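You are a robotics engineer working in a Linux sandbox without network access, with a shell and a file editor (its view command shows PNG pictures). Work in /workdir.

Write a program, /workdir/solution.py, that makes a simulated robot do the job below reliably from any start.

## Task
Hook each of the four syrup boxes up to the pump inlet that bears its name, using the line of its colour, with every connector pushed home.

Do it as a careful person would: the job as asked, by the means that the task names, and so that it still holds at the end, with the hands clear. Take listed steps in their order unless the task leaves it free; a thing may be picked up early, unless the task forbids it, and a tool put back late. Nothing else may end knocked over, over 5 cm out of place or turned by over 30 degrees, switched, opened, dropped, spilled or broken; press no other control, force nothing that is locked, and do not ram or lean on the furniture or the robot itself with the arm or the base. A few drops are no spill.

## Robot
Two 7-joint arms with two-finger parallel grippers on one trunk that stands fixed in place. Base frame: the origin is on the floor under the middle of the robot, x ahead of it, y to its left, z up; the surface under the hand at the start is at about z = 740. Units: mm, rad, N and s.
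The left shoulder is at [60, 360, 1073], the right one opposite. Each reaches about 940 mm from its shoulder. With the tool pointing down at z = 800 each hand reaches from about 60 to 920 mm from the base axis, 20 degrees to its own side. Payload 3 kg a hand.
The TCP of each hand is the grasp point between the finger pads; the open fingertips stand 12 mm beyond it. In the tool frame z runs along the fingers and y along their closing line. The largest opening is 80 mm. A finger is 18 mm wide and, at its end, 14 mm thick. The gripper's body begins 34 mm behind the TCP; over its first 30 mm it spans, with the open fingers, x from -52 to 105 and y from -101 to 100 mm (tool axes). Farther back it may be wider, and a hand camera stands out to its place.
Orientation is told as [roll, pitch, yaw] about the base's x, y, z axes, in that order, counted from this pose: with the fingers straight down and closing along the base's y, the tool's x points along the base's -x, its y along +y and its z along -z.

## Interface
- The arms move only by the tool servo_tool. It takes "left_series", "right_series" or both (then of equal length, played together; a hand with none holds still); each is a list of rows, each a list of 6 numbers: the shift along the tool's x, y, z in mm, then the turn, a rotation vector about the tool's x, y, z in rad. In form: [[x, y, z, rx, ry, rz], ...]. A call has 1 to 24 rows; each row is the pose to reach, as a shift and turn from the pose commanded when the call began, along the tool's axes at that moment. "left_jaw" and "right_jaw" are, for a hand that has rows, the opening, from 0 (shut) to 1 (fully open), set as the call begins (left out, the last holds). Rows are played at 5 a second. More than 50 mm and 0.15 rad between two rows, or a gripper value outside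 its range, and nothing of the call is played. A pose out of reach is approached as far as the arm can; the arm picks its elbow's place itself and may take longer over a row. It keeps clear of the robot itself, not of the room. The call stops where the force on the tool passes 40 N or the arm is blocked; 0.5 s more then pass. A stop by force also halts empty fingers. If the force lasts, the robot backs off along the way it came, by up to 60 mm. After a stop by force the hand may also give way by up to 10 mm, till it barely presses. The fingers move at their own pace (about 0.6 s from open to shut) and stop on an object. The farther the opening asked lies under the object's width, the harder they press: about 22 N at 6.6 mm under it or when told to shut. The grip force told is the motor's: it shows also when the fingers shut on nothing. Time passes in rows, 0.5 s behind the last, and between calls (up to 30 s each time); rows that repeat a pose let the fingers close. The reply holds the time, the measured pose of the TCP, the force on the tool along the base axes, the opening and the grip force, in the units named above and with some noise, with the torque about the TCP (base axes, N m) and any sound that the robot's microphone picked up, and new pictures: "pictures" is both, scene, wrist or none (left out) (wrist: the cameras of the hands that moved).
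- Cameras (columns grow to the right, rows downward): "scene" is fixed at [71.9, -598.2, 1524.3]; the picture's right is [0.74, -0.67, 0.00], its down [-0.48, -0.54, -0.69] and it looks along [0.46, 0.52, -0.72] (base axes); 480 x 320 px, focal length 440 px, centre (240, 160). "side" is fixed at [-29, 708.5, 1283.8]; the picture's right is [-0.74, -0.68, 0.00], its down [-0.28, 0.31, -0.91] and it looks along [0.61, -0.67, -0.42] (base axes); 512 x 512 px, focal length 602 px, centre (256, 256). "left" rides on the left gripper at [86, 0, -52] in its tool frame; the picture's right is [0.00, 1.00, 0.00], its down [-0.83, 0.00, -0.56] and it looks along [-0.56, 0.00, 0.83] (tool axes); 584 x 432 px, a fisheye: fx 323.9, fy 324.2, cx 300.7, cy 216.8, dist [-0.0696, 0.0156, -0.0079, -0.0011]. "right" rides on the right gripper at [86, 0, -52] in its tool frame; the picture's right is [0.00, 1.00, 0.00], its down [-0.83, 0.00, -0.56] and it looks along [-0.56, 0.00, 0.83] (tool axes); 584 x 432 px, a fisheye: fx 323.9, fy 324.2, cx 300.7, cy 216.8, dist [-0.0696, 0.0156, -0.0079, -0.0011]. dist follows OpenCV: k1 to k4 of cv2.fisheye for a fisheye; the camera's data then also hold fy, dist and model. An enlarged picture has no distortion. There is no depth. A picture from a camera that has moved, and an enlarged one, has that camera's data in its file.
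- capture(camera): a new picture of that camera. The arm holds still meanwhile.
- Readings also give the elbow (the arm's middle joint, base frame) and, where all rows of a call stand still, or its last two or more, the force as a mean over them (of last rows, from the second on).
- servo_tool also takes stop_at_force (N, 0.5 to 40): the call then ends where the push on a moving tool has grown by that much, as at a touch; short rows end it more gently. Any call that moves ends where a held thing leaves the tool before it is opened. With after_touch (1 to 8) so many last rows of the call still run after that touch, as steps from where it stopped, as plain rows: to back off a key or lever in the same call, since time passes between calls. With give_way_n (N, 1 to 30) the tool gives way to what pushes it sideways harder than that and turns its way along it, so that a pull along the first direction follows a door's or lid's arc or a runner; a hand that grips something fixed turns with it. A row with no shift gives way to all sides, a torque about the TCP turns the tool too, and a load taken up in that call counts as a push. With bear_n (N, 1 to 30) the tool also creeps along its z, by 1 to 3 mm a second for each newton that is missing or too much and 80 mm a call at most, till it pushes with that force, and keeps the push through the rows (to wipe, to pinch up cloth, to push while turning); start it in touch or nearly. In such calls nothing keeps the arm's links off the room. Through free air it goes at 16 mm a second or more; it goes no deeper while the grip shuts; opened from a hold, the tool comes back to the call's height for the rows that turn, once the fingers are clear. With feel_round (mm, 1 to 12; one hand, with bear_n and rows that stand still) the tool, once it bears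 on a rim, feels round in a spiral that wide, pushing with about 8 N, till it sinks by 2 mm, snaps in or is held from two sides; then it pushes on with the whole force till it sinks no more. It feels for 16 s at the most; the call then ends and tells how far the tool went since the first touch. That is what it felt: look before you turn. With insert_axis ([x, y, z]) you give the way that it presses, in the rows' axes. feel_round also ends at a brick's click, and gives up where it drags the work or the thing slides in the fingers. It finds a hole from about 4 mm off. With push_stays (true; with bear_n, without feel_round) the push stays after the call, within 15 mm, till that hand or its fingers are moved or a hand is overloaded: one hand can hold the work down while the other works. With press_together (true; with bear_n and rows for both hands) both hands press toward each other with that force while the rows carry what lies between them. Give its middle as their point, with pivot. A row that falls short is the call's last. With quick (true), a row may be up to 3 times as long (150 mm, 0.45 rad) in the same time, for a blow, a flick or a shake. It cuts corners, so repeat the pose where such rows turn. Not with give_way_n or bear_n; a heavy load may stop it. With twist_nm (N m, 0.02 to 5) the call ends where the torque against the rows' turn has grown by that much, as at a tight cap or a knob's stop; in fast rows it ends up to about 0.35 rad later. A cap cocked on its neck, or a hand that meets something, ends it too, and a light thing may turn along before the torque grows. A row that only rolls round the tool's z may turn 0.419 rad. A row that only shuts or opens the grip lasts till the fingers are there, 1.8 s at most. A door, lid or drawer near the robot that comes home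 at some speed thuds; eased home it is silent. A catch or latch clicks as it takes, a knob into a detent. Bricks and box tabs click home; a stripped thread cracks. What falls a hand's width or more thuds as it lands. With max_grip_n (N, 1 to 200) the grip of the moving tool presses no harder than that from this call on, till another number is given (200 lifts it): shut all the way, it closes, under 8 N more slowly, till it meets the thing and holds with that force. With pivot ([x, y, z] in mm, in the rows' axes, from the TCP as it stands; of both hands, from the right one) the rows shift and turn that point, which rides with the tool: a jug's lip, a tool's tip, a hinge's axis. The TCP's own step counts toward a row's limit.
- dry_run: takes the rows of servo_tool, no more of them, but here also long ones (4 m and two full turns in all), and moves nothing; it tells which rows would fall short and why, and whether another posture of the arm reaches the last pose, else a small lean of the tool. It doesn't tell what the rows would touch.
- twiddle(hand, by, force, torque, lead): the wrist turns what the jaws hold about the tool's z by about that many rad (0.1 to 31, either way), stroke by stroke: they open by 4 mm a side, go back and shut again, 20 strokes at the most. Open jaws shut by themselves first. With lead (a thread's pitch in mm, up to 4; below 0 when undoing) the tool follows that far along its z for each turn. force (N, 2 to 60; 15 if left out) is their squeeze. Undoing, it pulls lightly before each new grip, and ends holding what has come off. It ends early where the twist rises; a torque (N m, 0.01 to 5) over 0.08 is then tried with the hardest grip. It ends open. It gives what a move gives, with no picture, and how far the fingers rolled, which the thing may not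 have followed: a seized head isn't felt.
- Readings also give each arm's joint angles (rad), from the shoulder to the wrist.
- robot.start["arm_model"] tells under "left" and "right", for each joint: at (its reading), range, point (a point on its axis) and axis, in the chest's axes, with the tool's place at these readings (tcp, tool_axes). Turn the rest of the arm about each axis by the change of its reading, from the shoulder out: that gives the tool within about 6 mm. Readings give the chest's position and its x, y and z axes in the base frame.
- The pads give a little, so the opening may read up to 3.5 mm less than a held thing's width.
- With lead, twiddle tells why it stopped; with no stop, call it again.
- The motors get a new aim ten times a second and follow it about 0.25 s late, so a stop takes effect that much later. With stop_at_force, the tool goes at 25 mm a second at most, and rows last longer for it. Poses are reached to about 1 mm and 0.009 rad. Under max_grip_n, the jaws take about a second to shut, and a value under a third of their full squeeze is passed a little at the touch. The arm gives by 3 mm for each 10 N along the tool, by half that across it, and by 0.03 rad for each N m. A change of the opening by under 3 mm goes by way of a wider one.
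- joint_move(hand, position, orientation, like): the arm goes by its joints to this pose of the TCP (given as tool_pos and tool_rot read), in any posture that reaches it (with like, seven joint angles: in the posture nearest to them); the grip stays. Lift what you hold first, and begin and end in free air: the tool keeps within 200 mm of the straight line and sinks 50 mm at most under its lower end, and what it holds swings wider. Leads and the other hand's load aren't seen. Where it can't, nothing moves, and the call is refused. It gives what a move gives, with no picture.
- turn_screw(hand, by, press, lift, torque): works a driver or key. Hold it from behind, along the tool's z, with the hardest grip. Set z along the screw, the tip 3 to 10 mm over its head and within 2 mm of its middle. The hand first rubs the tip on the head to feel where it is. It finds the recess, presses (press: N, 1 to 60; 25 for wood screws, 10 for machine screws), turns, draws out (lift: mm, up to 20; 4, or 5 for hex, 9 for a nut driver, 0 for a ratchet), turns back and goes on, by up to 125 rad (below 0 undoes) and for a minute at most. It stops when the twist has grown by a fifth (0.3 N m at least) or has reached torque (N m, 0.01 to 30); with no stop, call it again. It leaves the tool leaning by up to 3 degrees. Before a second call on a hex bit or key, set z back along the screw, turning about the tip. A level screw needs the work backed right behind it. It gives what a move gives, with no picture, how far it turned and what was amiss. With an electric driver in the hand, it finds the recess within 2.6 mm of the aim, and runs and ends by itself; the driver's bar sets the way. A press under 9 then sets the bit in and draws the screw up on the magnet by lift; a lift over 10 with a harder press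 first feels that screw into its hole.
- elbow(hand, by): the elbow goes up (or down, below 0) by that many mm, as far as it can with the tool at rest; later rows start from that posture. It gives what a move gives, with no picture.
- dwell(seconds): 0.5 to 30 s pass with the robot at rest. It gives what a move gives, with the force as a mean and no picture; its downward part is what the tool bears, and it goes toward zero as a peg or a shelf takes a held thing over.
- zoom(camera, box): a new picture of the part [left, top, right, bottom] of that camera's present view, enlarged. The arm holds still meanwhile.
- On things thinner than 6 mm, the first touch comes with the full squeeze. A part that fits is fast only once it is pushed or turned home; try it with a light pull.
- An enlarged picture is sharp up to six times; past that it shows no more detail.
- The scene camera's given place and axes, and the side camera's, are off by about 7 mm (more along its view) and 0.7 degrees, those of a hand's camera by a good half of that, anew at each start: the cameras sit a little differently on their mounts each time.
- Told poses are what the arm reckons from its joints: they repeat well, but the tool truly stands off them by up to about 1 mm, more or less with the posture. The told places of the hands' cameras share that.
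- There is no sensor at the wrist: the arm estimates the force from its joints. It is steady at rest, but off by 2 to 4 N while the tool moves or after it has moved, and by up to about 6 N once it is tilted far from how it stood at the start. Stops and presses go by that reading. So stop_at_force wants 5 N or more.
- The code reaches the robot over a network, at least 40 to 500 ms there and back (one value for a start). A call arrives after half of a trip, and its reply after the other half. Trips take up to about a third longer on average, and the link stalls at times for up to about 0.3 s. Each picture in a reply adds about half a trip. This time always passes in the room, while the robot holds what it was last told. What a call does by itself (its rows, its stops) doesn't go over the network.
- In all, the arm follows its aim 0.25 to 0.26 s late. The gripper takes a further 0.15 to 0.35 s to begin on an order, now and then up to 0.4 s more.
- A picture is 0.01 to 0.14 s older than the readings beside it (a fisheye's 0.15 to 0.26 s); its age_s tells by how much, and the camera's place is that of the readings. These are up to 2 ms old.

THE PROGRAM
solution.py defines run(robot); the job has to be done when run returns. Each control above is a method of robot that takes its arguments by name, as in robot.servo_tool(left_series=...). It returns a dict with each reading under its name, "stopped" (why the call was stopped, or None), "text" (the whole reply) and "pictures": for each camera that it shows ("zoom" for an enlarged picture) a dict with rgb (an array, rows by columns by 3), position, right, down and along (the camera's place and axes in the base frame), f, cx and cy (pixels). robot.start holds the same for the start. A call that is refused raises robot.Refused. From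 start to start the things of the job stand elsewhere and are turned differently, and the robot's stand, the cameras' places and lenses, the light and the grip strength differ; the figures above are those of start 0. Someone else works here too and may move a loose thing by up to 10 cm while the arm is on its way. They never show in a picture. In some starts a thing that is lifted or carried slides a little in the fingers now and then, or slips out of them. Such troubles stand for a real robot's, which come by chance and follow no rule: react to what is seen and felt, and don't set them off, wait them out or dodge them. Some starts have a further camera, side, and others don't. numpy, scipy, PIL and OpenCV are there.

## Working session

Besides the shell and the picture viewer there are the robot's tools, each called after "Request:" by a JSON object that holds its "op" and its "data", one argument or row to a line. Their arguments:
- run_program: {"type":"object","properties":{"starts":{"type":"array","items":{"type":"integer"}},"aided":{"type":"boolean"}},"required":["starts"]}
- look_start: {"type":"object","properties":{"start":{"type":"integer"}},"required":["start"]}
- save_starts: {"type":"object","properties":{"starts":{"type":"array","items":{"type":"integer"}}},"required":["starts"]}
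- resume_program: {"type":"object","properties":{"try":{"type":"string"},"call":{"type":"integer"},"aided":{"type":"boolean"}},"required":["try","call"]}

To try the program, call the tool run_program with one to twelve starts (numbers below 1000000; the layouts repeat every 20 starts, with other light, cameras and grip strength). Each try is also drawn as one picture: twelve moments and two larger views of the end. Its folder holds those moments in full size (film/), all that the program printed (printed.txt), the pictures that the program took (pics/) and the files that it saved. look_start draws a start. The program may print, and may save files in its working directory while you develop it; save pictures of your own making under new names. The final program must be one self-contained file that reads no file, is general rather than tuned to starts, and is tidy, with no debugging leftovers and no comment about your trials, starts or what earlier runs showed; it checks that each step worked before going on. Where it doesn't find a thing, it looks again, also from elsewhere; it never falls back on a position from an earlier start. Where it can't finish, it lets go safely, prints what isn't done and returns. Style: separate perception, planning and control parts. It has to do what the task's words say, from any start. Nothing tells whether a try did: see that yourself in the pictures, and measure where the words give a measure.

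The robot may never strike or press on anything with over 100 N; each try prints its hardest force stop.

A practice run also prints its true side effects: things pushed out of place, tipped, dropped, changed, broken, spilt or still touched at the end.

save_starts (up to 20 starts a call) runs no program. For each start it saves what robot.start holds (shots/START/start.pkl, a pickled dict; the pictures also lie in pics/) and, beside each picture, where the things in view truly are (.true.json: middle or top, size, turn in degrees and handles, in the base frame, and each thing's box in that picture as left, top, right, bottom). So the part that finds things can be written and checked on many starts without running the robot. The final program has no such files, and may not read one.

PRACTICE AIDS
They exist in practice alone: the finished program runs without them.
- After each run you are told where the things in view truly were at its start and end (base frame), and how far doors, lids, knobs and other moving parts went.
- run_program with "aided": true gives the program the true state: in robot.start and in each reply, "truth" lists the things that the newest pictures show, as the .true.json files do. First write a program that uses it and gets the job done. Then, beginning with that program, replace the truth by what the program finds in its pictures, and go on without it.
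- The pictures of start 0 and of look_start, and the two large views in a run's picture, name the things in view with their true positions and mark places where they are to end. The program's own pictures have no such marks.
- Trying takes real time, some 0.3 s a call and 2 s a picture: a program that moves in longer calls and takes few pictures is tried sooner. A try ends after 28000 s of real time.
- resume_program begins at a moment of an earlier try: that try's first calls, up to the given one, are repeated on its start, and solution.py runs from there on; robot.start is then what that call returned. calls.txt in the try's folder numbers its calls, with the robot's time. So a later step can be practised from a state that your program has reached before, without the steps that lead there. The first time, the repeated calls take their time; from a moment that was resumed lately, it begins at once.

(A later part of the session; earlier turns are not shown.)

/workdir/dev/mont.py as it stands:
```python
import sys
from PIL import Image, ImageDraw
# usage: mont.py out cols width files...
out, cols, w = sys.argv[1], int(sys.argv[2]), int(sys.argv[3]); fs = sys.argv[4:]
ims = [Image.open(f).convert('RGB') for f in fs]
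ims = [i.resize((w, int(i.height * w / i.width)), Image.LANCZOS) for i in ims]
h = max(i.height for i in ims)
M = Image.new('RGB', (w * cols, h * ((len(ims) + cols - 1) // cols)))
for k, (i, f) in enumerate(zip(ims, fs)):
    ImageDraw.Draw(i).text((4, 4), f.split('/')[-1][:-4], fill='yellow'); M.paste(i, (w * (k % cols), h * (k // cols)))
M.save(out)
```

```bash
cd /workdir/dev; cat p4_lines.py p5_plan.py
```

```text
# ---- Lines ---------------------------------------------------------------------------

LYING_Z = TABLE_Z + BODY_HALF[2]


@dataclass(eq=False)
class Connector:
    colour: str
    pose: Pose


def line_colours(rgb, white):
    """For each pixel the index of the line's colour that it shows, or -1."""
    hue, purity, depth = hue_purity_depth(rgb, white)
    warm = (hue > -45) & (hue < 100)
    kinds = {"green": (hue >= 100) & (purity > 0.3), "brown": warm & (purity > 0.16) & (purity <= 0.62),
             "red": (hue > -45) & (hue < 30) & (purity > 0.62), "orange": warm & (hue >= 30) & (purity > 0.62)}
    return np.select([kinds[colour] & (depth > 0.25) for colour in COLOURS], range(len(COLOURS)), -1)


class TopView:
    """The table as a picture shows it, laid out at one pixel a millimetre."""

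    def __init__(self, view, xs, ys, blocks):
        self.view = view
        self.points = grid_of(xs, ys, LYING_Z)[:, :, 0]
        self.origin = self.points[0, 0, :2]
        pixels = view.project(self.points)
        hidden = np.zeros(pixels.shape[:2], np.uint8)
        for block in blocks:
            shadow = self.cells(view.at_height(corners_of(block, 3.0), LYING_Z))
            cv2.fillConvexPoly(hidden, cv2.convexHull(shadow[:, ::-1].astype(np.int32)), 1)
        seen = view.shows(pixels) & view.past_hand(self.points) & (hidden == 0)
        rgb = cv2.GaussianBlur(view.sample(pixels), (0, 0), 0.7)
        coarse = np.where(seen[..., None], rgb, view.white)[::4, ::4].astype(np.uint8)
        ground = cv2.resize(cv2.medianBlur(coarse, 17), rgb.shape[1::-1])
        self.colours = np.where(seen, line_colours(rgb, ground), -1)

    def cells(self, points):
        return np.rint(points[..., :2] - self.origin).astype(int)

    def read(self, image, points):
        cells = np.clip(self.cells(points), 0, np.array(image.shape) - 1)
        return image[cells[..., 0], cells[..., 1]]

    def tube_points(self, colour):
        mask = (self.colours == COLOURS.index(colour)).astype(np.uint8)
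        return self.points[cv2.morphologyEx(mask, cv2.MORPH_OPEN, np.ones((4, 4))) > 0]

    def connectors(self, colour):
        """Rough poses of what looks like a connector of this colour, each with a score."""
        mask = (self.colours == COLOURS.index(colour)).astype(np.uint8)
        glare = binary_fill_holes(mask) & (cv2.morphologyEx(mask, cv2.MORPH_CLOSE, np.ones((17, 17))) > 0)
        mask = (glare | (mask > 0)).astype(np.float32)
        filled = cv2.GaussianBlur(mask, (0, 0), 7.0)
        peaks = np.argwhere((filled == cv2.dilate(filled, np.ones((31, 31)))) & (filled > 0.55))
        body = grid_of(np.arange(-14.0, 15, 4), np.arange(-9.0, 10, 3), 0.0)
        flanks = grid_of(np.arange(-12.0, 13, 4), [-18.0, 18.0], 0.0)
        tail = grid_of(np.arange(-46.0, -32, 2), [-1.0, 1.0], 0.0)
        collar = grid_of([-26.0, -24.0], [-2.0, 2.0], 0.0)
        found = []
        for peak in peaks[np.argsort(-filled[tuple(peaks.T)])[:8]]:
            poses = [level_pose(self.points[tuple(peak)], yaw) for yaw in np.radians(np.arange(0, 360, 3))]
            shares = [[self.read(mask, pose.to_world(part)).mean() for part in (body, flanks, tail, collar)]
                      for pose in poses]
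            scores = np.array(shares) @ [1.5, -1.0, 1.0, -0.5]
            scores = (2 * scores + np.roll(scores, 1) + np.roll(scores, -1)) / 4
            found.append((scores.max(), Connector(colour, poses[int(np.argmax(scores))])))
        return found


def outline_of(view, pose):
    """Points of the body's sharp core whose rounding makes its outline, and their outward ways in the picture."""
    core = np.array(list(product((-1, 1), repeat=3))) * (BODY_HALF - BODY_ROUNDING)
    pixels = view.project(pose.to_world(core))
    hull = cv2.convexHull(pixels.astype(np.float32), returnPoints=False)[:, 0]
    scale = view.mm_per_pixel(pose.p)
    points, normals = [], []
    for i, j in zip(hull, np.roll(hull, -1)):
        edge = pixels[j] - pixels[i]
        normal = unit(np.array([edge[1], -edge[0]]))
        normal *= np.sign(normal @ (pixels[i] - pixels.mean(0)))
        for share in np.linspace(0.0, 1.0, 2 + int(np.linalg.norm(edge) * scale / 1.2)):
            points.append(core[i] + share * (core[j] - core[i]))
            normals.append(normal)
    points, normals = np.array(points), np.array(normals)
    rim = outline_pixels(view, pose, points, normals)
    keep = view.shows(rim, 6)
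    for start, end, radius in ((BODY_HALF[0], SPIGOT_END, SPIGOT_RADIUS), (-BODY_HALF[0], COLLAR_END - 12, COLLAR_RADIUS)):
        axis = view.project(pose.to_world(np.outer(np.linspace(start, end, 12), [1, 0, 0])))
        keep &= np.linalg.norm(rim[:, None] - axis, axis=-1).min(1) * scale > radius + 1.0
    return points[keep], normals[keep]


def outline_pixels(view, pose, points, normals, swell=0.0):
    world = pose.to_world(points)
    radius = (BODY_ROUNDING + swell) * view.focal[0] / view.camera.to_local(world)[:, 2:]
    return view.project(world) + normals * radius


def fit_connector(views, guess, flat=True):
    """The connector near `guess`, fitted to its body's outline in enlarged pictures, or None."""
    def posed(x):
        return Pose(x[:3], turn(x[3] * UP) @ turn([0.0, x[4], 0.0]) @ turn([x[5], 0.0, 0.0]))

    def misfit(x):
        parts = [np.sum((outline_pixels(view, posed(x), points, normals, x[6]) - edge) * normals, 1) * scale / 0.25
                 for view, points, normals, edge, scale in matches]
        return np.concatenate(parts + [(x - start) / sigma])

    start = np.r_[guess.pose.p, guess.pose.yaw, 0.0, 0.0, 0.0]
    sigma = np.r_[20.0, 20.0, 0.02, 0.5, 0.001, 0.001, 0.03] if flat else np.r_[20.0, 20.0, 3.0, 0.5, 0.05, 0.05, 0.03]
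    x = start
    for reach in (7.0, 4.0, 2.5, 1.5):
        matches, tried = [], 0
        for view in views:
            points, normals = outline_of(view, posed(x))
            if len(points) < 20:
                return None
            scale = view.mm_per_pixel(x[:3])
            offsets = np.linspace(-reach, reach, 25) / scale
            rim = outline_pixels(view, posed(x), points, normals)
            rgb = view.sample(rim[:, None] + offsets[:, None] * normals[:, None])
            place, height = step_along(np.sqrt((rgb / view.white).min(-1) + 0.02), offsets)
            good = height > 0.06
            matches.append((view, points[good], normals[good], (rim + place[:, None] * normals)[good], scale))
            tried += len(points)
        x = least_squares(misfit, x, loss="cauchy", f_scale=reach, x_scale=[1, 1, 1, 0.05, 0.05, 0.05, 1], max_nfev=25).x
    support = np.sum(np.abs(misfit(x)[:-len(x)]) < 2.5) / tried
    inside = posed(x).to_world(grid_of(np.arange(-11.0, 12, 2), np.arange(-7.0, 8, 2), 5.0))
    coloured = np.mean([line_colours(view.sample(view.project(inside)), view.white) == COLOURS.index(guess.colour)
                        for view in views])
    return Connector(guess.colour, posed(x)) if support > 0.55 and coloured > 0.4 else None


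def tube_heights(view, points, seats):
    """Puts points of a tube where they are on their lines of sight: it hangs from its plugged ends."""
    levels = np.arange(PORT_Z, TABLE_Z + TUBE_RADIUS, -4.2)
    placed = view.at_height(points, levels[-1])
    collars = np.reshape([pose.along(COLLAR_END).p[:2] for pose in seats], (-1, 1, 2))
    for z in levels[-2::-1]:
        trial = view.at_height(points, z)
        distance = np.linalg.norm(trial[:, :2] - collars, axis=-1).min(0, initial=np.inf)
        raised = hanging_height(distance) >= z - 2.1
        placed[raised] = trial[raised]
    return placed


def hanging_height(distance):
    """Height of a tube at this distance from its plugged end."""
    share = np.clip(distance / 150.0, 0.0, 1.0)
    return PORT_Z - (PORT_Z - TABLE_Z - TUBE_RADIUS) * share * share * (3 - 2 * share)


@dataclass
class Scene:
    ports: dict
    plugged: set
    loose: list
    tubes: dict
    area: np.ndarray


# ======================================================================================
# Planning
# ======================================================================================

CLEAR_Z = TABLE_Z + BOX_HEIGHT + 55.0
LEANS = np.radians([23.0, 19.0, 27.0, 15.0, 31.0])
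ROLLS = np.radians(np.arange(-40.0, 41.0, 5.0))
NUDGE_LEAN = np.radians(42.0)
COLLAR_OPENING, PINCH_OPENING = 22.0, 45.0
BACK = np.array([-1.0, 0.0, 0.0])


def balls(low, high, radius, step):
    """Balls (x, y, z, radius) that line a rounded box."""
    low, high = np.add(low, radius), np.subtract(high, radius)
    points = grid_of(*(np.linspace(a, b, 2 + int((b - a) / step)) for a, b in zip(low, high))).reshape(-1, 3)
    points = points[(np.isclose(points, low) | np.isclose(points, high)).any(1)]
    return np.c_[points, np.full(len(points), radius)]


HAND_SHAPE = np.vstack([
    balls((-19, -101, -100), (19, 101, -34), 10, 12),
    balls((-52, -17, -80), (-15, 17, -44), 4, 10),
    balls((70, -14, -80), (92, 14, -49), 3, 8),
    balls((19, -14, -95), (108, 14, -67), 4, 15),
    balls((-52, -52, -290), (52, 52, -100), 40, 30)])
FINGER_SHAPE = np.vstack([balls((-9, 0, -12), (9, 14, 12), 1.5, 6), balls((-10, 4, -34), (10, 30, -12), 4, 10)])
CONNECTOR_SHAPE = np.vstack([balls(-BODY_HALF, BODY_HALF, 4, 8), balls((COLLAR_END, -6, -6), (SPIGOT_END, 6, 6), 5.5, 6)])


def hand_shape(opening, grasp=None):
    """The hand as balls in the tool's frame; with a grasp, also the connector that it holds."""
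    finger = FINGER_SHAPE + [0.0, opening / 2, 0.0, 0.0]
    held = [np.c_[grasp.to_local(CONNECTOR_SHAPE[:, :3]), CONNECTOR_SHAPE[:, 3]]] if grasp else []
    return np.vstack([HAND_SHAPE, finger, finger * [1, -1, 1, 1]] + held)


def fingertip_reach(lean):
    return 9.0 * np.cos(lean) + 12.0 * np.sin(lean)


def collar_grasp(lean):
    """The tool in the connector's frame with the fingers on the collar, right behind the body."""
    depth = 12.0 * np.cos(lean) + 9.0 * np.sin(lean)
    return Pose(np.array([-BODY_HALF[0] - fingertip_reach(lean), 0.0, depth + 2.0 - BODY_HALF[2]]), tool_axes(0.0, lean))


def pinch_grasp(yaw, lean):
    """The tool in the connector's frame with the fingertips on the body's two ends."""
    axes = tool_axes(yaw, lean)
    return Pose(-17.5 * axes[:, 2], axes)


def upright(pose):
    """The pose without its roll about its own x."""
    across = unit(np.cross(UP, pose.R[:, 0]))
    return Pose(pose.p, np.c_[pose.R[:, 0], across, np.cross(pose.R[:, 0], across)])


def at_height(pose, z):
    return pose.shifted((z - pose.p[2]) * UP)


def steps_along(start, path, step, turn_step):
    poses = []
    for a, b in zip([start] + path, path):
        count = np.ceil(max(np.linalg.norm(b.p - a.p) / step, np.linalg.norm(turn_of(a.R.T @ b.R)) / turn_step, 1e-3))
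        poses += [a.towards(b, (k + 1) / count) for k in range(int(count))]
    return poses


class Obstacles:
    """Things on the table as maps of the distance to them, one map for each height."""

    ORIGIN, SIZE, CELL = np.array([50.0, -800.0]), (600, 1067), 1.5

    def __init__(self, outlines=(), points=np.zeros((0, 3))):
        masks = {}
        for outline in outlines:
            mask = masks.setdefault(4 * np.ceil(outline[:, 2].max() / 4), np.ones(self.SIZE, np.uint8))
            cv2.fillConvexPoly(mask, cv2.convexHull(np.stack(self.cells(outline)[::-1], -1).astype(np.int32)), 0)
        tops = TABLE_Z + 8 * np.ceil((points[:, 2] + TUBE_RADIUS - TABLE_Z) / 8)
        for top in np.unique(tops):
            masks.setdefault(top, np.ones(self.SIZE, np.uint8))[self.cells(points[tops == top])] = 0
        self.layers = [(top, self.CELL * cv2.distanceTransform(mask, cv2.DIST_L2, 5)) for top, mask in masks.items()]

    def cells(self, points):
        cells = np.clip(np.rint((points[..., :2] - self.ORIGIN) / self.CELL).astype(int), 0, np.array(self.SIZE) - 1)
        return cells[..., 0], cells[..., 1]

    def clearance(self, poses, shape):
        """For each pose the gap between the shape there and the nearest thing."""
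        points = np.array([pose.to_world(shape[:, :3]) for pose in poses], np.float32)
        cells = self.cells(points)
        gaps = np.full(points.shape[:2], 500.0, np.float32)
        for top, distance in self.layers:
            gaps = np.minimum(gaps, np.hypot(distance[cells], np.maximum(points[..., 2] - top, 0)))
        return (gaps - shape[:, 3]).min(1)


def connector_outlines(pose):
    parts = ((-BODY_HALF, BODY_HALF), ((COLLAR_END, -6, -6), (SPIGOT_END, 6, 6)))
    return [pose.to_world(list(product(*zip(low, high)))) for low, high in parts]


def solids(scene, without=None, ports=None):
    """Boxes, pump and connectors."""
    ports = ports or scene.ports
    poses = [c.pose for c in scene.loose if c is not without] + [seat(ports[port]) for port in scene.plugged]
    return Obstacles([corners_of(block) for block in blocks_of(ports)] + sum(map(connector_outlines, poses), []))


def other_tubes(scene, connector):
    return Obstacles(points=np.vstack([points for colour, points in scene.tubes.items() if colour != connector.colour]))


def carry_route(obstacles, start, goal, shape, heights):
    """Way points by which to carry something: up, round the boxes on their near side, and down."""
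    for z, back in product(list(heights) + [CLEAR_Z], (0.0, 30.0, 60.0, 100.0, 150.0)):
        first, last = at_height(start, z), at_height(goal, z)
        path = [first, first.shifted(back * BACK), last.shifted(back * BACK), last] if back else [first, last]
        gaps = obstacles.clearance([first] + steps_along(first, path[1:], 10.0, 0.08), shape)
        if gaps.min() >= min(14.0, gaps[0] - 1.0, gaps[-1] - 1.0):
            break
    return path + [goal]


def rolled_seat(port_pose, roll):
    return seat(port_pose) @ Pose(np.zeros(3), turn([roll, 0.0, 0.0]))


def viewing_pose(home, grasp):
    """Where the hand stops with a connector to look at the port."""
    return home.along(-62.0).shifted(55.0 * home.R[:, 2]) @ grasp


@dataclass
class Plug:
    """Take a connector by its collar and push it into a port."""
    connector: Connector
    port: Port
    grasp: Pose
    roll: float


@dataclass
class Shift:
    """Lay a connector where the hand can get at its collar."""
    connector: Connector
    grasp: Pose
    goal: Pose


@dataclass
class Nudge:
    """Push back a box that stands in the hand's way to a port."""
    port: Port
    distance: float


def nudging_pose(port_pose):
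    """The shut fingertips on a box's face, above its port."""
    return port_pose @ Pose(np.array([-fingertip_reach(NUDGE_LEAN), 0.0, 32.0]), tool_axes(0.0, NUDGE_LEAN))


def ends_and_ports(scene):
    """Each loose connector with the port that it goes to; of two, the left one goes to the left port."""
    pairs = []
    for colour in COLOURS:
        ends = sorted((c for c in scene.loose if c.colour == colour), key=lambda c: c.pose.p[1])
        ports = sorted((p for p in PORTS if p.colour == colour and p not in scene.plugged), key=lambda p: scene.ports[p].p[1])
        if len(ends) == 1 and len(ports) == 2:
            ports = [ports[int(ends[0].pose.yaw > 0)]]
        pairs += zip(ends, ports)
    return pairs


Entry = namedtuple("Entry", "cost lean roll poses")


def entries(obstacles, port_pose, margin=4.0):
    """For each lean that allows it, the best roll with which the hand can push a connector home."""
    found = []
    for lean in LEANS:
        ways = [[rolled_seat(port_pose, roll).along(depth) @ collar_grasp(lean) for depth in (1.5, -20.0)] for roll in ROLLS]
        room = obstacles.clearance(sum(ways, []), HAND_SHAPE).reshape(-1, 2).min(1)
        costs = np.degrees(np.abs(ROLLS) + 0.8 * abs(lean - LEANS[0])) + 2.5 * np.maximum(11.0 - room, 0)
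        best = int(np.argmin(np.where(room >= margin, costs, np.inf)))
        if room[best] >= margin:
            found.append(Entry(costs[best], lean, ROLLS[best], ways[best]))
    return sorted(found, key=lambda entry: entry.cost)


def nudges_for(scene, port):
    """The shortest pushes of one box that let the hand at a port."""
    nudges = []
    for box in (box for box in PORTS if box.kind == "box" and box != port):
        if np.linalg.norm(scene.ports[box].p - scene.ports[port].p) < 280.0:
            for distance in (8.0, 16.0, 24.0, 32.0, 40.0, 60.0, 80.0, 110.0):
                moved = {**scene.ports, box: scene.ports[box].along(distance)}
                if entries(solids(Scene(moved, scene.plugged, [], {}, scene.area)), scene.ports[port], 7.0):
                    nudges.append(Nudge(box, distance))
                    break
    return sorted(nudges, key=lambda nudge: nudge.distance)


def in_the_way(port_pose, entry, places):
    """Whether connectors at these places lie under the hand at a port, or where the tube will come down."""
    local = port_pose.to_local(places)
    in_lane = (local[:, 0] > -290.0) & (np.abs(local[:, 1]) < 50.0 - 0.08 * local[:, 0])
    hand = np.vstack([np.c_[pose.to_world(HAND_SHAPE[:, :3]), HAND_SHAPE[:, 3]] for pose in entry.poses])
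    low = hand[hand[:, 2] - hand[:, 3] < LYING_Z + BODY_HALF[2] + 6.0]
    return in_lane | (np.linalg.norm(places[:, None, :2] - low[:, :2], axis=-1) < low[:, 3] + 36.0).any(1)


def plugs_for(scene, connector, port, tube_gap):
    hard, soft = solids(scene, connector), other_tubes(scene, connector)
    shape = hand_shape(COLLAR_OPENING)
    for entry in entries(hard, scene.ports[port]):
        grasp = collar_grasp(entry.lean)
        poses = [upright(connector.pose).along(back) @ grasp for back in (0.0, -4.0)]
        if hard.clearance(poses, shape).min() >= 4.0 and soft.clearance(poses, shape).min() >= tube_gap:
            yield Plug(connector, port, grasp, entry.roll)


def shifts_for(scene, connector, lean, lanes):
    """Ways to lay the connector where it can be taken by its collar, out of the way of the given entries."""
    hard, soft = solids(scene, connector), other_tubes(scene, connector)
    here, shape = upright(connector.pose), hand_shape(PINCH_OPENING)
    side = -np.sign(here.yaw) * np.pi / 2
    options = list(product(np.radians([0, -10, 10, -20, 20]), np.radians([10, 20, 28, 33])))
    grasps = [pinch_grasp(side + skew, tilt) for skew, tilt in options]
    poses = [here @ grasp for grasp in grasps]
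    room = hard.clearance(poses, shape)
    costs = (np.degrees([abs(skew) + 0.2 * tilt for skew, tilt in options]) + 3.0 * np.maximum(12.0 - room, 0)
             + 3.0 * np.maximum(2.0 - soft.clearance(poses, shape), 0))
    usable = [k for k in np.argsort(costs) if room[k] >= 3.0][:3]
    if not usable:
        return
    goals = resting_places(scene, connector, hard, soft, collar_grasp(lean), lanes)
    for k in usable:
        held = pinch_grasp(side, options[k][1])
        free = hard.clearance([goal @ held for goal in goals], shape) >= 5.0 if goals else []
        if np.any(free):
            yield Shift(connector, grasps[k], goals[int(np.argmax(free))])


def resting_places(scene, connector, hard, soft, grasp, lanes):
    """Poses on the table near a connector, the best first, at which the hand has room for the grasp."""
    here = connector.pose
    offsets = np.arange(-204.0, 205.0, 12.0)
    places = grid_of(here.p[0] + offsets, here.p[1] + offsets, LYING_Z).reshape(-1, 3)
    places = places[((places[:, :2] > scene.area[0]) & (places[:, :2] < scene.area[1])).all(1)]
    ends = [(seat(scene.ports[p]).p, 0.8 * LINE_LENGTH) for p in scene.plugged if p.colour == connector.colour]
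    ends += [(c.pose.p, LINE_LENGTH + 20.0) for c in scene.loose if c.colour == connector.colour and c is not connector]
    for end, length in ends:
        places = places[np.linalg.norm(places - end, axis=1) < max(length, np.linalg.norm(here.p - end))]
    ranked = []
    for swing in np.radians([0.0, -20.0, 20.0]) if len(places) else ():
        goals = [level_pose(place, here.yaw + swing) for place in places]
        tools = [goal @ grasp for goal in goals]
        room = np.minimum(hard.clearance(tools, hand_shape(COLLAR_OPENING)), hard.clearance(goals, CONNECTOR_SHAPE))
        local = here.to_local(places)
        costs = (np.linalg.norm(local, axis=1) + 0.7 * np.maximum(-local[:, 0], 0) + 1.2 * abs(np.degrees(swing))
                 + 5.0 * np.maximum(22.0 - room, 0)
                 + 8.0 * np.maximum(12.0 - soft.clearance(tools, hand_shape(COLLAR_OPENING)), 0)
                 + 8.0 * np.maximum(6.0 - soft.clearance(goals, CONNECTOR_SHAPE), 0))
        for port, entry in lanes.items():
            costs += 250.0 * in_the_way(scene.ports[port], entry, places)
        ranked += [(cost, goal) for cost, goal, gap, far in zip(costs, goals, room, np.linalg.norm(local, axis=1))
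                   if gap >= 8.0 and far > 15.0]
    return [goal for _, goal in sorted(ranked, key=lambda entry: entry[0])[:60]]


def actions(scene, setbacks, shifts):
    """What could be done next, the best first.

    The pump's ends go before the boxes' ends, as hardly a connector lies where their tubes come
    down. Ports at which the hand has to roll go before their neighbours. A connector is shifted only
    where it can't be taken as it lies, or where it is in the way.
    """
    fixed = solids(Scene(scene.ports, scene.plugged, [], {}, scene.area))
    ends, best = {}, {}
    for connector, port in ends_and_ports(scene):
        options = entries(fixed, scene.ports[port])
        if options:
            ends[port], best[port] = connector, options[0]
        else:
            yield from (nudge for nudge in nudges_for(scene, port) if setbacks[nudge.port, "nudge"] < 3)
    rank = {port: (setbacks[port] // 2, port.kind == "box", -round(abs(np.degrees(best[port].roll)) / 20)) for port in ends}
    hindered_by = {port: [other for other in ends if other != port
                          and in_the_way(scene.ports[port], best[port], ends[other].pose.p[None])[0]] for port in ends}
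    for level in sorted(set(rank.values())):
        stage = sorted((port for port in ends if rank[port] == level), key=lambda p: (len(hindered_by[p]), -ends[p].pose.p[0]))
        for port in stage:
            if not hindered_by[port]:
                yield from plugs_for(scene, ends[port], port, 1.0)
        for port in stage:
            for moved in hindered_by[port] or [port]:
                if shifts[moved] < 3:
                    lanes = {other: best[other] for other in ends if other != moved and (other == port or rank[other] < rank[moved])}
                    yield from shifts_for(scene, ends[moved], best[moved].lean, lanes)
        for tube_gap, port in product((1.0, -np.inf), stage):
            yield from plugs_for(scene, ends[port], port, tube_gap)
```

```bash
cd /workdir/dev; cat p6_control.py x_dev.py build.sh
```

```text
# ======================================================================================
# Control
# ======================================================================================

class Setback(Exception):
    """A step didn't work; the job looks again and plans anew."""


class Hand:
    """One arm with its gripper and its camera."""

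    def __init__(self, robot, name, readings):
        self.robot, self.name, self.readings = robot, name, readings
        self.first_picture, self.first_pose = robot.start["pictures"][name], self.pose
        self.mount, self.white = np.zeros(6), None

    @property
    def pose(self):
        turned = Rotation.from_euler("xyz", self.readings[f"{self.name}_tool_rot"]).as_matrix()
        return Pose(np.array(self.readings[f"{self.name}_tool_pos"], float), turned @ TOOL_DOWN)

    @property
    def width(self):
        return self.readings[f"{self.name}_grip_width"]

    @property
    def force(self):
        return np.array(self.readings[f"{self.name}_contact_force"], float)

    def rows_to(self, poses):
        base = self.pose.inverse()
        return [np.r_[step.p, turn_of(step.R)].tolist() for step in (base @ pose for pose in poses)]

    def play(self, rows, opening=None, **options):
        if opening is not None:
            options[f"{self.name}_jaw"] = opening / 80.0
        reply = self.robot.servo_tool(**{f"{self.name}_series": rows}, **options)
        self.readings.update(reply)
        return reply

    def reaches(self, path):
        return "fall short" not in self.robot.dry_run(**{f"{self.name}_series": self.rows_to(path)})["text"]

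    def follow(self, path, step=40.0, guard=None, opening=None, rest=0):
        """Goes along a path; a touch of `guard` newtons, or not getting there, is a setback."""
        poses = steps_along(self.pose, path, step, 0.12)
        options = {"stop_at_force": guard} if guard else {}
        while poses:
            rows, poses = self.rows_to(poses[:20]), poses[20:]
            reply = self.play(rows + ([] if poses else rows[-1:] * rest), opening, **options)
            if reply["stopped"]:
                raise Setback(f"the {self.name} hand was stopped: {reply['stopped']}")
            if poses and np.linalg.norm(poses[0].p - self.pose.p) > 48.0:
                poses = steps_along(self.pose, poses[:1], step, 0.12) + poses[1:]
        if np.linalg.norm(self.pose.p - path[-1].p) > 12.0:
            raise Setback(f"the {self.name} hand fell short")

    def settle(self, pose, guard=12.0):
        """Goes to a pose close by and takes out what it is off by."""
        for _ in range(3):
            self.follow([pose], step=8.0, guard=guard, rest=1)
            off = pose.inverse() @ self.pose
            if np.linalg.norm(off.p) + 60.0 * np.linalg.norm(turn_of(off.R)) < 0.7:
                break

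    def creep(self, shift, step, limit=None):
        """Moves by a small shift, slowly, till the push grows by `limit`."""
        count = int(np.clip(np.ceil(np.linalg.norm(shift) / step), 1, 22))
        rows = [np.r_[self.pose.R.T @ shift * min(k + 1, count) / count, 0, 0, 0].tolist() for k in range(count + 2)]
        return self.play(rows, **({"stop_at_force": limit} if limit else {}))

    def grip(self, opening):
        self.play([[0.0] * 6] * 3, opening)
        return self.width

    def look(self):
        return View(self.robot.capture(camera=self.name)["pictures"][self.name], self.pose, self.mount, self.white)

    def look_closely(self, point, radius):
        lens = View(self.first_picture, self.first_pose, self.mount)
        spot = self.first_pose.to_world(self.pose.to_local(point))
        size = np.array(lens.rgb.shape[1::-1])
        half = np.clip(radius / lens.mm_per_pixel(spot), 45.0, 140.0)
        centre = np.clip(lens.project(spot), half, size - half)
        box = [int(edge) for edge in np.r_[centre - half, centre + half]]
        return View(self.robot.zoom(camera=self.name, box=box)["pictures"]["zoom"], self.pose, self.mount, self.white)

    def go_looking(self, camera_place, yaw, lean):
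        """Brings the camera to a place above everything on the table."""
        axes = tool_axes(yaw, lean)
        self.follow([Pose(camera_place - axes @ CAMERA_IN_TOOL, axes)], opening=80.0, rest=3)


class Observer:
    """Keeps up with what is where, from the hands' cameras."""

    SURVEY = [((330, 290, 1190), 0, -8), ((300, 400, 1030), -45, 12), ((270, 150, 1000), 0, 22), ((300, 0, 1030), 45, 12)]
    FURTHER = [((330, 480, 1020), 10, 18), ((250, 330, 1010), 0, 22), ((400, 280, 1030), 35, 12), ((380, 20, 1020), 0, 15)]

    def __init__(self, hands):
        self.hands = hands
        self.ports, self.plugged, self.known, self.area = {}, set(), [], None
        self.close_views = {}

    def tour(self, hand, stops):
        sightings = []
        for place, yaw, lean in stops:
            hand.go_looking(np.array(place) * [1, SIDE[hand.name], 1], SIDE[hand.name] * np.radians(yaw), np.radians(lean))
            view = hand.look()
            if hand.white is None:
                table = view.project(grid_of(np.arange(350.0, 470, 5), np.arange(-250.0, 250, 5) + view.camera.p[1], TABLE_Z))
                hand.white = view.white = np.median(view.sample(table).reshape(-1, 3), 0)
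            sightings += sight_ports(view)
        return sightings

    def survey(self):
        """Finds the ports, and from them how each camera sits on its hand."""
        sightings = []
        for hand in self.hands:
            hand.go_looking(np.array([400.0, 380.0 * SIDE[hand.name], 1190.0]), 0.0, 0.0)
        for hand in self.hands:
            seen = self.tour(hand, self.SURVEY)
            hand.mount = fit_mount(seen)
            sightings += [remounted(sighting, hand.mount) for sighting in seen]
            hand.go_looking(np.array([400.0, 380.0 * SIDE[hand.name], 1190.0]), 0.0, 0.0)
        for hand, stop in product(self.hands, self.FURTHER):
            if min(len(agreeing(sightings, port)) for port in PORTS) < 2:
                sightings += self.tour(hand, [stop])
                hand.go_looking(np.array([400.0, 380.0 * SIDE[hand.name], 1190.0]), 0.0, 0.0)
        groups = {port: agreeing(sightings, port) for port in PORTS}
        self.ports = {port: median_pose([s.pose for s in group]) for port, group in groups.items() if group}
        return [port for port in PORTS if port not in self.ports]

    @property
    def pump(self):
        return blocks_of(self.ports)[-1].face.p

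    def park(self, hand, aside=np.zeros(3)):
        place = np.array([self.pump[0] - 275.0, self.pump[1] + 300.0 * SIDE[hand.name], 1190.0])
        hand.go_looking(place + aside, 0.0, np.radians(-8.0))

    def nearest_hand(self, point):
        return self.hands[int(point[1] < self.pump[1])]

    def check_boxes(self, views):
        """Finds anew each box whose ring is no longer where it was."""
        for port in (port for port in PORTS if port.kind == "box"):
            hand = self.nearest_hand(self.ports[port].p)
            ring = fit_ring(views[hand], self.ports[port])
            if not (ring and ring.support > 0.4 and np.linalg.norm(ring.pose.p - self.ports[port].p) < 5.0):
                self.find_box(hand, port)

    def find_box(self, hand, port):
        old = self.ports[port]
        for swing in np.radians([0.0, 25.0, -25.0]):
            yaw = 0.5 * old.yaw + swing
            hand.go_looking(at_height(old, 1020.0).p - 280.0 * heading(yaw), yaw, np.radians(14.0))
            view = hand.look()
            rings = [fit_ring(view, old)] + find_rings(view, old.p)
            rings = [ring for ring in rings if ring and ring.support > 0.5 and ring.port(hand.white) == port]
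            if rings:
                self.ports[port] = max(rings, key=lambda ring: ring.support).pose
                break
        self.park(hand)

    def confirm(self, hand, guess):
        """The connector that a rough guess stands for, if an enlarged picture bears it out."""
        for known in self.known:
            if (known.colour == guess.colour and np.linalg.norm((known.pose.p - guess.pose.p)[:2]) < 0.1
                    and abs(wrap(known.pose.yaw - guess.pose.yaw)) < 0.01):
                return known
        view = hand.look_closely(guess.pose.p, 50.0)
        return fit_connector([view], guess)

    def scene(self, aside=np.zeros(3)):
        for hand in self.hands:
            self.park(hand, aside)
        views = {hand: hand.look() for hand in self.hands}
        self.check_boxes(views)
        xs = self.pump[0] + np.arange(-380.0, 60.0)
        tops = {hand: TopView(view, xs, self.pump[1] + 300.0 * SIDE[hand.name] + np.arange(-370.0, 370.0), blocks_of(self.ports))
                for hand, view in views.items()}
        loose, tubes = [], {}
        for colour in COLOURS:
            seats = [seat(self.ports[port]) for port in self.plugged if port.colour == colour]
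            points = {hand: top.tube_points(colour) for hand, top in tops.items()}
            tubes[colour] = np.vstack([tube_heights(views[hand], p[(p[:, 1] - self.pump[1]) * SIDE[hand.name] > -10], seats)
                                       for hand, p in points.items()])
            found = [(score, guess) for hand, top in tops.items() for score, guess in top.connectors(colour)
                     if (guess.pose.p[1] - self.pump[1]) * SIDE[hand.name] > -10
                     and all(np.linalg.norm(views[hand].at_height(s.p, LYING_Z) - guess.pose.p) > 22 for s in seats)]
            ends = []
            for score, guess in sorted(found, key=lambda entry: -entry[0]):
                if score > 1.0 and len(ends) < 2 - len(seats) and all(np.linalg.norm(e.pose.p - guess.pose.p) > 20 for e in ends):
                    ends.append(guess)
            loose += ends
        if self.area is None and loose:
            places = np.array([c.pose.p[:2] for c in loose] + [pose.p[:2] for pose in self.ports.values()])
            self.area = np.array([places.min(0) - [0.0, 60.0], places.max(0) + [0.0, 60.0]])
        return Scene(dict(self.ports), set(self.plugged), loose, tubes, self.area)


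class Job:
    """Looks, picks the best action that a hand can reach, does it, and so on till all is plugged."""

    def __init__(self, robot):
        readings = dict(robot.start)
        self.robot = robot
        self.hands = [Hand(robot, name, readings) for name in HANDS]
        self.observer = Observer(self.hands)
        self.setbacks, self.shifts = Counter(), Counter()

    def run(self):
        missing = self.observer.survey()
        for _ in range(24):
            if missing or len(self.observer.plugged) == len(PORTS):
                break
            scene = self.observer.scene()
            choice = self.choose(scene)
            if not choice:
                break
            hand, action = choice
            try:
                {Plug: self.plug, Shift: self.shift, Nudge: self.nudge}[type(action)](hand, scene, action)
            except Setback as setback:
                print(f"Trying again: {setback}.")
                self.note_setback(scene, action)
            self.withdraw(hand)
        self.observer.scene()
        for port in PORTS:
            if port not in self.observer.plugged:
                print(f"Not done: the {SYRUPS[port.colour]} line is not in its {port.kind} port.")

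    def note_setback(self, scene, action):
        if isinstance(action, Nudge):
            self.setbacks[action.port, "nudge"] += 1
        else:
            self.setbacks[dict(ends_and_ports(scene))[action.connector]] += 1

    def choose(self, scene):
        for action in actions(scene, self.setbacks, self.shifts):
            path = self.way_of(scene, action)
            first = self.observer.nearest_hand(path[0].p)
            for hand in sorted(self.hands, key=lambda hand: hand is not first):
                if hand.reaches(path):
                    return hand, action
        return None

    @staticmethod
    def way_of(scene, action):
        """The poses that the hand has to reach for an action."""
        if isinstance(action, Nudge):
            touch = nudging_pose(scene.ports[action.port])
            path = [touch.shifted(-20.0 * scene.ports[action.port].R[:, 0]), touch.shifted(action.distance * scene.ports[action.port].R[:, 0])]
        else:
            pick = upright(action.connector.pose) @ action.grasp
            if isinstance(action, Shift):
                ends = [action.goal @ action.grasp]
            else:
                home = rolled_seat(scene.ports[action.port], action.roll)
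                ends = [viewing_pose(home, action.grasp), home @ action.grasp]
            path = [pick, at_height(pick, ends[0].p[2])] + ends
        return [at_height(path[0], CLEAR_Z)] + path + [at_height(path[-1], CLEAR_Z)]

    def withdraw(self, hand):
        if hand.pose.p[2] < CLEAR_Z:
            hand.follow([at_height(hand.pose, CLEAR_Z)])

    def hover_and_locate(self, hand, connector, grasp, opening):
        """Brings the hand over a connector and finds exactly how that lies."""
        from_afar = hand.look_closely(connector.pose.p, 50.0)
        rough = fit_connector([from_afar], connector) or connector
        pick = upright(rough.pose) @ grasp
        hand.follow([at_height(pick, CLEAR_Z)], opening=80.0)
        hand.follow([pick.shifted(105.0 * UP)], guard=15.0, rest=3)
        close = hand.look_closely(rough.pose.p, 45.0)
        flat = fit_connector([close], rough)
        free = fit_connector([from_afar, close], rough, flat=False)
        raised = free and (free.pose.p[2] > LYING_Z + 2.5)
        found = free if raised else flat
        if not found:
            raise Setback(f"the {connector.colour} connector is not where it was")
        hand.grip(opening)
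        return upright(found.pose)

    def shift(self, hand, scene, action):
        connector, grasp = action.connector, action.grasp
        self.shifts[dict(ends_and_ports(scene))[connector]] += 1
        pick = self.hover_and_locate(hand, connector, grasp, PINCH_OPENING) @ grasp
        hand.follow([pick.shifted(12.0 * UP)], guard=12.0)
        hand.settle(pick.shifted(6.0 * UP))
        hand.creep(-6.0 * UP, 1.0, 7.0)
        if not 27.0 < hand.grip(0.0) < 34.0:
            hand.grip(PINCH_OPENING)
            raise Setback(f"the fingers missed the {connector.colour} connector")
        held = pinch_grasp(np.sign(wrap(grasp.yaw - np.pi)) * np.pi / 2, np.arccos(-grasp.R[2, 2]))
        goal = action.goal @ held
        try:
            heights = goal.p[2] + np.array([32.0, 55.0, 80.0])
            route = carry_route(solids(scene, connector), hand.pose, goal.shifted(10.0 * UP), hand_shape(32.0, held), heights)
            hand.follow(route, guard=15.0)
            hand.creep(-9.5 * UP, 1.0, 6.0)
        finally:
            hand.grip(PINCH_OPENING)

    def nudge(self, hand, scene, action):
        face = scene.ports[action.port]
        start = nudging_pose(face).shifted(-15.0 * face.R[:, 0])
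        hand.follow([at_height(start, CLEAR_Z)], opening=0.0)
        hand.follow([start], guard=15.0)
        self.setbacks[action.port, "nudge"] += 1
        hand.creep((15.0 + action.distance + 4.0) * face.R[:, 0], 2.0, 34.0)
        hand.follow([start])
        self.observer.ports[action.port] = face.along(action.distance)
        self.withdraw(hand)
        self.observer.find_box(hand, action.port)

    def plug(self, hand, scene, action):
        connector, port, grasp = action.connector, action.port, action.grasp
        lying = self.hover_and_locate(hand, connector, grasp, COLLAR_OPENING)
        above = lying.along(-4.0) @ grasp
        hand.follow([above.shifted(30.0 * UP)], guard=12.0)
        hand.settle(above.shifted(22.0 * UP))
        hand.settle(above, guard=8.0)
        hand.grip(15.0)
        hand.creep(4.5 * lying.R[:, 0], 1.5, 8.0)
        if not 7.5 < hand.grip(0.0) < 11.5:
            hand.grip(COLLAR_OPENING)
            raise Setback(f"the fingers missed the {connector.colour} connector's collar")
        hand.look_closely(lying.p, 35.0)
        pick = hand.pose
        try:
            view_from = viewing_pose(rolled_seat(scene.ports[port], action.roll), grasp)
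            route = carry_route(solids(scene, connector), pick, view_from, hand_shape(12.0, grasp), view_from.p[2:])
            hand.follow(route, guard=15.0, rest=3)
            if hand.width < 7.5:
                raise Setback(f"the {connector.colour} connector slipped out")
            ring = fit_ring(hand.look_closely(scene.ports[port].p, 45.0), scene.ports[port], yaw_sigma=0.005)
            if not ring:
                raise Setback("the port is not where it was")
            self.push_home(hand, rolled_seat(ring.pose, action.roll), grasp)
            self.observer.plugged.add(port)
        finally:
            hand.grip(COLLAR_OPENING)
            held = hand.pose @ grasp.inverse()
            hand.follow([held.along(-8.0) @ grasp, held.along(-12.0).shifted(30.0 * held.R[:, 2]) @ grasp], step=8.0)

    def push_home(self, hand, seated, grasp):
        axis = seated.R[:, 0]
        spigot = SPIGOT_END - BODY_HALF[0]
        for across, up in ((0, 0), (0, 2.5), (0, -2.5), (2.5, 0), (-2.5, 0), (0, 5), (0, -5)):
            home = seated.shifted(seated.R @ [0.0, across, up]) @ grasp
            hand.settle(home.shifted(-(spigot + 6.0) * axis))
            if (across, up) == (0, 0):
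                hand.look_closely(seated.along(-10.0).p, 35.0)
            reply = hand.creep(11.0 * axis, 0.5, 8.0)
            if reply["stopped"] and (home.p - hand.pose.p) @ axis > spigot - 3.5:
                continue
            for _ in range(4):
                reply = hand.creep(np.clip((home.p - hand.pose.p) @ axis + 1.0, 1.0, 11.0) * axis, 0.5, 12.0)
                if "snap" in reply["text"]:
                    return
                if -hand.force @ axis > 17.0:
                    break
        raise Setback("the connector didn't click home")


def run(robot):
    Job(robot).run()


# ---- dev logging (not part of the final program) ----
import pickle as _pk, traceback as _tb, time as _time
np.set_printoptions(precision=1, suppress=True, linewidth=200)
_LOG = []; _LINES = []; _T = [0.0]
def _fmt(x):
    if isinstance(x, Pose): return 'P(%.1f %.1f %.1f y%.1f p%.1f)' % (*x.p, np.degrees(x.yaw), np.degrees(np.arcsin(x.R[2, 0])))
    if isinstance(x, (Connector, Plug, Shift, Nudge)): return type(x).__name__ + '(' + ' '.join(_fmt(v) for v in vars(x).values()) + ')'
    if isinstance(x, Port): return x.kind + ':' + x.colour
    if isinstance(x, Ring): return 'Ring(%s s%.2f)' % (_fmt(x.pose), x.support)
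    if isinstance(x, Hand): return x.name
    if isinstance(x, Scene): return 'Scene(' + '; '.join(c.colour + ' ' + _fmt(c.pose) for c in x.loose) + ')'
    if isinstance(x, (tuple, list)): return '[' + ' '.join(_fmt(v) for v in x[:8]) + ']'
    if isinstance(x, View): return 'view'
    if isinstance(x, float): return '%.2f' % x
    return str(x)[:80]
def _note(*a): _LINES.append('%3d ' % len(_LOG) + ' '.join(str(x) for x in a))
class _Proxy:
    def __init__(s, r): s.r = r; s.start = r.start; s.Refused = r.Refused
    def __getattr__(s, name):
        def f(**kw):
            rep = getattr(s.r, name)(**kw)
            _LOG.append((name, kw, {k: ({c: {a: b for a, b in p.items() if a != 'rgb'} for c, p in v.items()} if k == 'pictures' else v) for k, v in rep.items()}))
            h = 'left' if 'left_series' in kw or kw.get('hand') == 'left' else 'right'
            if name == 'dry_run': _note('  dry', h, rep['text'][:230])
            elif h + '_tool_pos' in rep:
                _note('  %s %s t%.0f n%d' % (name[:5], h[0], rep['time'], len(kw.get(h + '_series', []))), {k: (round(v, 2) if isinstance(v, float) else v) for k, v in kw.items() if 'series' not in k and k not in ('like', 'position', 'orientation', 'insert_axis')} or '', 'p', np.array(rep[h + '_tool_pos']), 'r', np.degrees(rep[h + '_tool_rot']), 'F', np.array(rep[h + '_contact_force']), 'w', rep[h + '_grip_width'], ('HEARD ' + str(rep['heard'])) if rep.get('heard') else '', ('STOP ' + rep['stopped'][:110]) if rep['stopped'] else '')
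            else: _note('  ' + name, kw)
            return rep
        return f
def _trace(owner, name, show=lambda a: ''):
    f = getattr(owner, name) if owner else globals()[name]
    def g(*a, **k):
        try: r = f(*a, **k)
        except Setback as e: _note(name, 'SETBACK', e); raise
        _note(name, show(a), '->', _fmt(r)); return r
    setattr(owner, name, g) if owner else globals().__setitem__(name, g)
for _o, _n in ((Job, 'choose'), (Observer, 'scene'), (Job, 'plug'), (Job, 'shift'), (Job, 'nudge'), (Job, 'hover_and_locate'), (None, 'fit_connector')): _trace(_o, _n)
_trace(None, 'fit_mount'); _trace(Job, 'push_home', lambda a: _fmt(a[2]))
_sv = Observer.survey
def _survey(s):
    r = _sv(s); _note('ports', '; '.join(_fmt(k) + ' ' + _fmt(v) for k, v in s.ports.items())); return r
Observer.survey = _survey
_fb = Observer.find_box
def _find_box(s, hand, port):
    old = s.ports[port]; r = _fb(s, hand, port); _note('find_box', _fmt(port), _fmt(old), '->', _fmt(s.ports[port])); return r
Observer.find_box = _find_box
_run = run
def run(robot):
    t0 = _time.time()
    try: _run(_Proxy(robot))
    except Exception:
        _note(_tb.format_exc()); print(_tb.format_exc()[-900:])
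    finally:
        _note('real %.0f s' % (_time.time() - t0))
        if not getattr(robot, 'replay', False):
            _pk.dump((robot.start, _LOG), open('log.pkl', 'wb')); open('trace.txt', 'w').write('\n'.join(_LINES) + '\n')
#!/bin/sh
# build.sh [final]
cd /workdir/dev
if [ "$1" = final ]; then cat p[0-9]*.py > ../solution.py; else cat p[0-9]*.py x_dev.py > ../solution.py; fi
python3 -c "import ast;ast.parse(open('../solution.py').read())"
```

```bash
cd /workdir; sed -i "s/if not getattr(robot, 'replay', False):/if True:/" dev/x_dev.py; head -c 3000 runs/010_start11/calls.txt; echo; cat runs/010_start11/printed.txt; ls runs/010_start11/pics | grep png | tr '\n' ' '; cat runs/010_start0/printed.txt; du -sh runs/*
```

```text
1 1.8 s servo_tool
2 3.9 s servo_tool
3 5.7 s servo_tool
4 5.8 s capture
5 9.8 s servo_tool
6 9.8 s capture
7 14.0 s servo_tool
8 14.1 s capture
9 18.1 s servo_tool
10 18.2 s capture
11 23.0 s servo_tool
12 24.8 s servo_tool
13 24.9 s capture
14 28.8 s servo_tool
15 28.9 s capture
16 33.0 s servo_tool
17 33.1 s capture
18 37.1 s servo_tool
19 37.1 s capture
20 41.8 s servo_tool
21 43.5 s servo_tool
22 45.5 s servo_tool
23 45.5 s capture
24 45.6 s capture
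25 46.8 s dry_run
26 46.9 s zoom
27 50.9 s servo_tool
28 57.0 s servo_tool
29 57.0 s zoom
30 58.9 s servo_tool
31 62.0 s servo_tool
32 63.1 s servo_tool
33 64.0 s servo_tool
34 65.0 s servo_tool
35 66.7 s servo_tool
36 67.6 s servo_tool
37 68.6 s servo_tool
38 69.9 s servo_tool
39 71.5 s servo_tool
40 73.1 s servo_tool
41 74.6 s servo_tool
42 76.4 s servo_tool
43 77.7 s servo_tool
44 81.7 s servo_tool
45 81.8 s capture
46 81.9 s capture
47 83.0 s dry_run
48 83.0 s zoom
49 86.7 s servo_tool
50 92.7 s servo_tool
51 92.8 s zoom
52 94.7 s servo_tool
53 97.7 s servo_tool
54 98.9 s servo_tool
55 99.8 s servo_tool
56 100.8 s servo_tool
57 102.4 s servo_tool
58 103.4 s servo_tool
59 104.7 s servo_tool
60 106.3 s servo_tool
61 107.9 s servo_tool
62 109.6 s servo_tool
63 111.4 s servo_tool
64 112.8 s servo_tool
65 116.7 s servo_tool
66 116.8 s capture
67 116.9 s capture
68 118.0 s dry_run
69 118.0 s zoom
70 121.5 s servo_tool
71 127.6 s servo_tool
72 127.7 s zoom
73 129.6 s servo_tool
74 133.2 s servo_tool
75 134.2 s servo_tool
76 135.2 s servo_tool
77 136.2 s servo_tool
78 137.8 s servo_tool
79 139.4 s servo_tool
80 141.0 s servo_tool
81 142.5 s servo_tool
82 142.6 s zoom
83 156.2 s servo_tool
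84 156.2 s zoom
85 159.8 s servo_tool
86 160.7 s servo_tool
87 161.7 s servo_tool
88 161.8 s zoom
89 167.2 s servo_tool
90 171.5 s servo_tool
91 174.0 s servo_tool
92 176.6 s servo_tool
93 179.2 s servo_tool
94 181.1 s servo_tool
95 182.7 s servo_tool
96 184.2 s servo_tool
97 187.0 s servo_tool
98 188.3 s servo_tool
99 188.4 s capture
100 188.5 s capture
101 190.2 s dry_run
102 190.3 s zoom
103 192.1 s servo_tool
104 197.7 s servo_tool
105 197.8 s zoom
106 199.5 s servo_tool
107 203.4 s servo_tool
108 204.4 s servo_tool
109 205.4 s servo_tool
110 206.3 s servo_tool
111 208.5 s servo_tool
112 210.0 s servo_tool
113 211.6 s servo_tool
114 213.9 s servo_tool
115 216.0 s servo_tool
116 217.4 s servo_tool
117 217.5 s capture
118 217.6 s capture
119 219.2 s dry_run
120 219.3 s zoom
121 221.1 s servo_tool
122 226.7 s servo_tool
123 226.8 s zoom
124 228.5 s servo_tool
125 232.5 s servo_tool
126 233.5 s servo_tool
127 234.5 s servo_tool
128 235.4 s servo_tool
129 237.6 s servo_tool
130 239.2 s servo_tool
131 240.9 s servo_tool
132 243.1 s servo_tool
133 245.2 s servo_tool
134 246.6 s servo_tool
135 246.6 s capture
136 246.7 s capture
137 248.1 s dry_run
138 248.2 s zoom
139 250.0 s servo_tool
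140 255.7 s servo_tool
141 255.7 s zoom
142 257.5 s servo_tool
143 261.7 s servo_tool
144 262.7 s servo_tool
145 264.9 s servo_tool
14
Trying again: the fingers missed the red connector's collar.
Trying again: the fingers missed the red connector's collar.
Trying again: the fingers missed the brown connector.
Trying again: the fingers missed the brown connector.
Trying again: the fingers missed the green connector's collar.
Trying again: the fingers missed the green connector's collar.
Trying again: the fingers missed the brown connector.
Trying again: the left hand was stopped: stopped in row 3 (left hand): the force on the tool changed by as much as was asked; the commanded pose now lies on the row's line, as far along as the tool got.
y(robot))
         ~~~~^^^^^^^^^^^^^^^
  File "solution.py", line 1223, in run
    Job(robot).run()
    ~~~~~~~~~~~~~~^^
  File "solution.py", line 1072, in run
    scene = self.observer.scene()
  File "solution.py", line 1258, in g
    try: r = f(*a, **k)
             ~^^^^^^^^^
  File "solution.py", line 1031, in scene
    self.park(hand, aside)
    ~~~~~~~~~^^^^^^^^^^^^^
  File "solution.py", line 994, in park
    hand.go_looking(place + aside, 0.0, np.radians(-8.0))
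    ~~~~~~~~~~~~~~~^^^^^^^^^^^^^^^^^^^^^^^^^^^^^^^^^^^^^^
  File "solution.py", line 945, in go_looking
    self.follow([Pose(camera_place - axes @ CAMERA_IN_TOOL, axes)], opening=80.0, rest=3)
    ~~~~~~~~~~~^^^^^^^^^^^^^^^^^^^^^^^^^^^^^^^^^^^^^^^^^^^^^^^^^^^^^^^^^^^^^^^^^^^^^^^^^^
  File "solution.py", line 910, in follow
    raise Setback(f"the {self.name} hand fell short")
<run_path>.Setback: the left hand fell short

000_left.png 000_right.png 000_scene.png 000_side.png 005_left.png 007_left.png 010_left.png 012_left.png 016_right.png 019_right.png 021_right.png 024_right.png 029_left.png 030_right.png 032_zoom.png 037_zoom.png 057_left.png 058_right.png 060_zoom.png 064_zoom.png 082_left.png 083_right.png 086_zoom.png 090_zoom.png 102_zoom.png 105_zoom.png 109_zoom.png 123_left.png 124_right.png 126_zoom.png 130_zoom.png 143_left.png 144_right.png 146_zoom.png 150_zoom.png 164_left.png 165_right.png 167_zoom.png 170_zoom.png 184_left.png 185_right.png 187_zoom.png 190_zoom.png 202_zoom.png 205_zoom.png 209_zoom.png 218_left.png 219_right.png 221_zoom.png 224_zoom.png 240_left.png 241_right.png 243_zoom.png 246_zoom.png 261_left.png 262_right.png 265_zoom.png 268_zoom.png 285_left.png 286_right.png 288_zoom.png 291_zoom.png 304_left.png 305_right.png 307_zoom.png 311_zoom.png 322_zoom.png 324_zoom.png 329_zoom.png 342_left.png 343_right.png 351_zoom.png 354_zoom.png 369_left.png 370_right.png 378_zoom.png 381_zoom.png 395_left.png 396_right.png 464_zoom.png 468_zoom.png 481_left.png 482_right.png 499_zoom.png 503_zoom.png Trying again: the connector didn't click home.
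Trying again: the left hand was stopped: stopped in row 2 (left hand): the held thing left the tool; the commanded pose is now the measured one.
Trying again: the fingers missed the red connector's collar.
Trying again: the fingers missed the red connector's collar.
Trying again: the fingers missed the red connector's collar.
Trying again: the right hand was stopped: stopped in row 4 (right hand): the force on the tool changed by as much as was asked; the commanded pose now lies on the row's line, as far along as the tool got.
Trying again: the right hand was stopped: stopped in row 4 (right hand): the force on the tool changed by as much as was asked; the commanded pose now lies on the row's line, as far along as the tool got.
Trying again: the fingers missed the red connector's collar.
Not done: the cola line is not in its pump port.
8.0M	runs/002_start0
4.8M	runs/003_start0
11M	runs/004_start0
13M	runs/005_start0
18M	runs/006_start0
19M	runs/006_start17
19M	runs/006_start4
19M	runs/006_start8
25M	runs/007_start0
5.0M	runs/008_start0
14M	runs/009_start0
15M	runs/009_start1
14M	runs/009_start14
14M	runs/009_start17
14M	runs/009_start2
15M	runs/009_start3
14M	runs/009_start5
15M	runs/009_start9
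49M	runs/010_start0
34M	runs/010_start11
```

```bash
cd /workdir; P=runs/010_start11/pics; python3 dev/mont.py view/a.png 4 400 $P/029_left.png $P/030_right.png $P/032_zoom.png $P/037_zoom.png $P/057_left.png $P/058_right.png $P/060_zoom.png $P/064_zoom.png $P/086_zoom.png $P/090_zoom.png $P/102_zoom.png $P/109_zoom.png; cat $P/037_zoom.json
```

```text
{"position": [407.3, -35.4, 875.2], "right": [0.998, -0.0639, -0.0002], "down": [-0.0341, -0.5373, 0.8427], "along": [-0.054, -0.841, -0.5385], "f": 1000.1, "cx": 290.7, "cy": 546.0, "age_s": 0.238}
```

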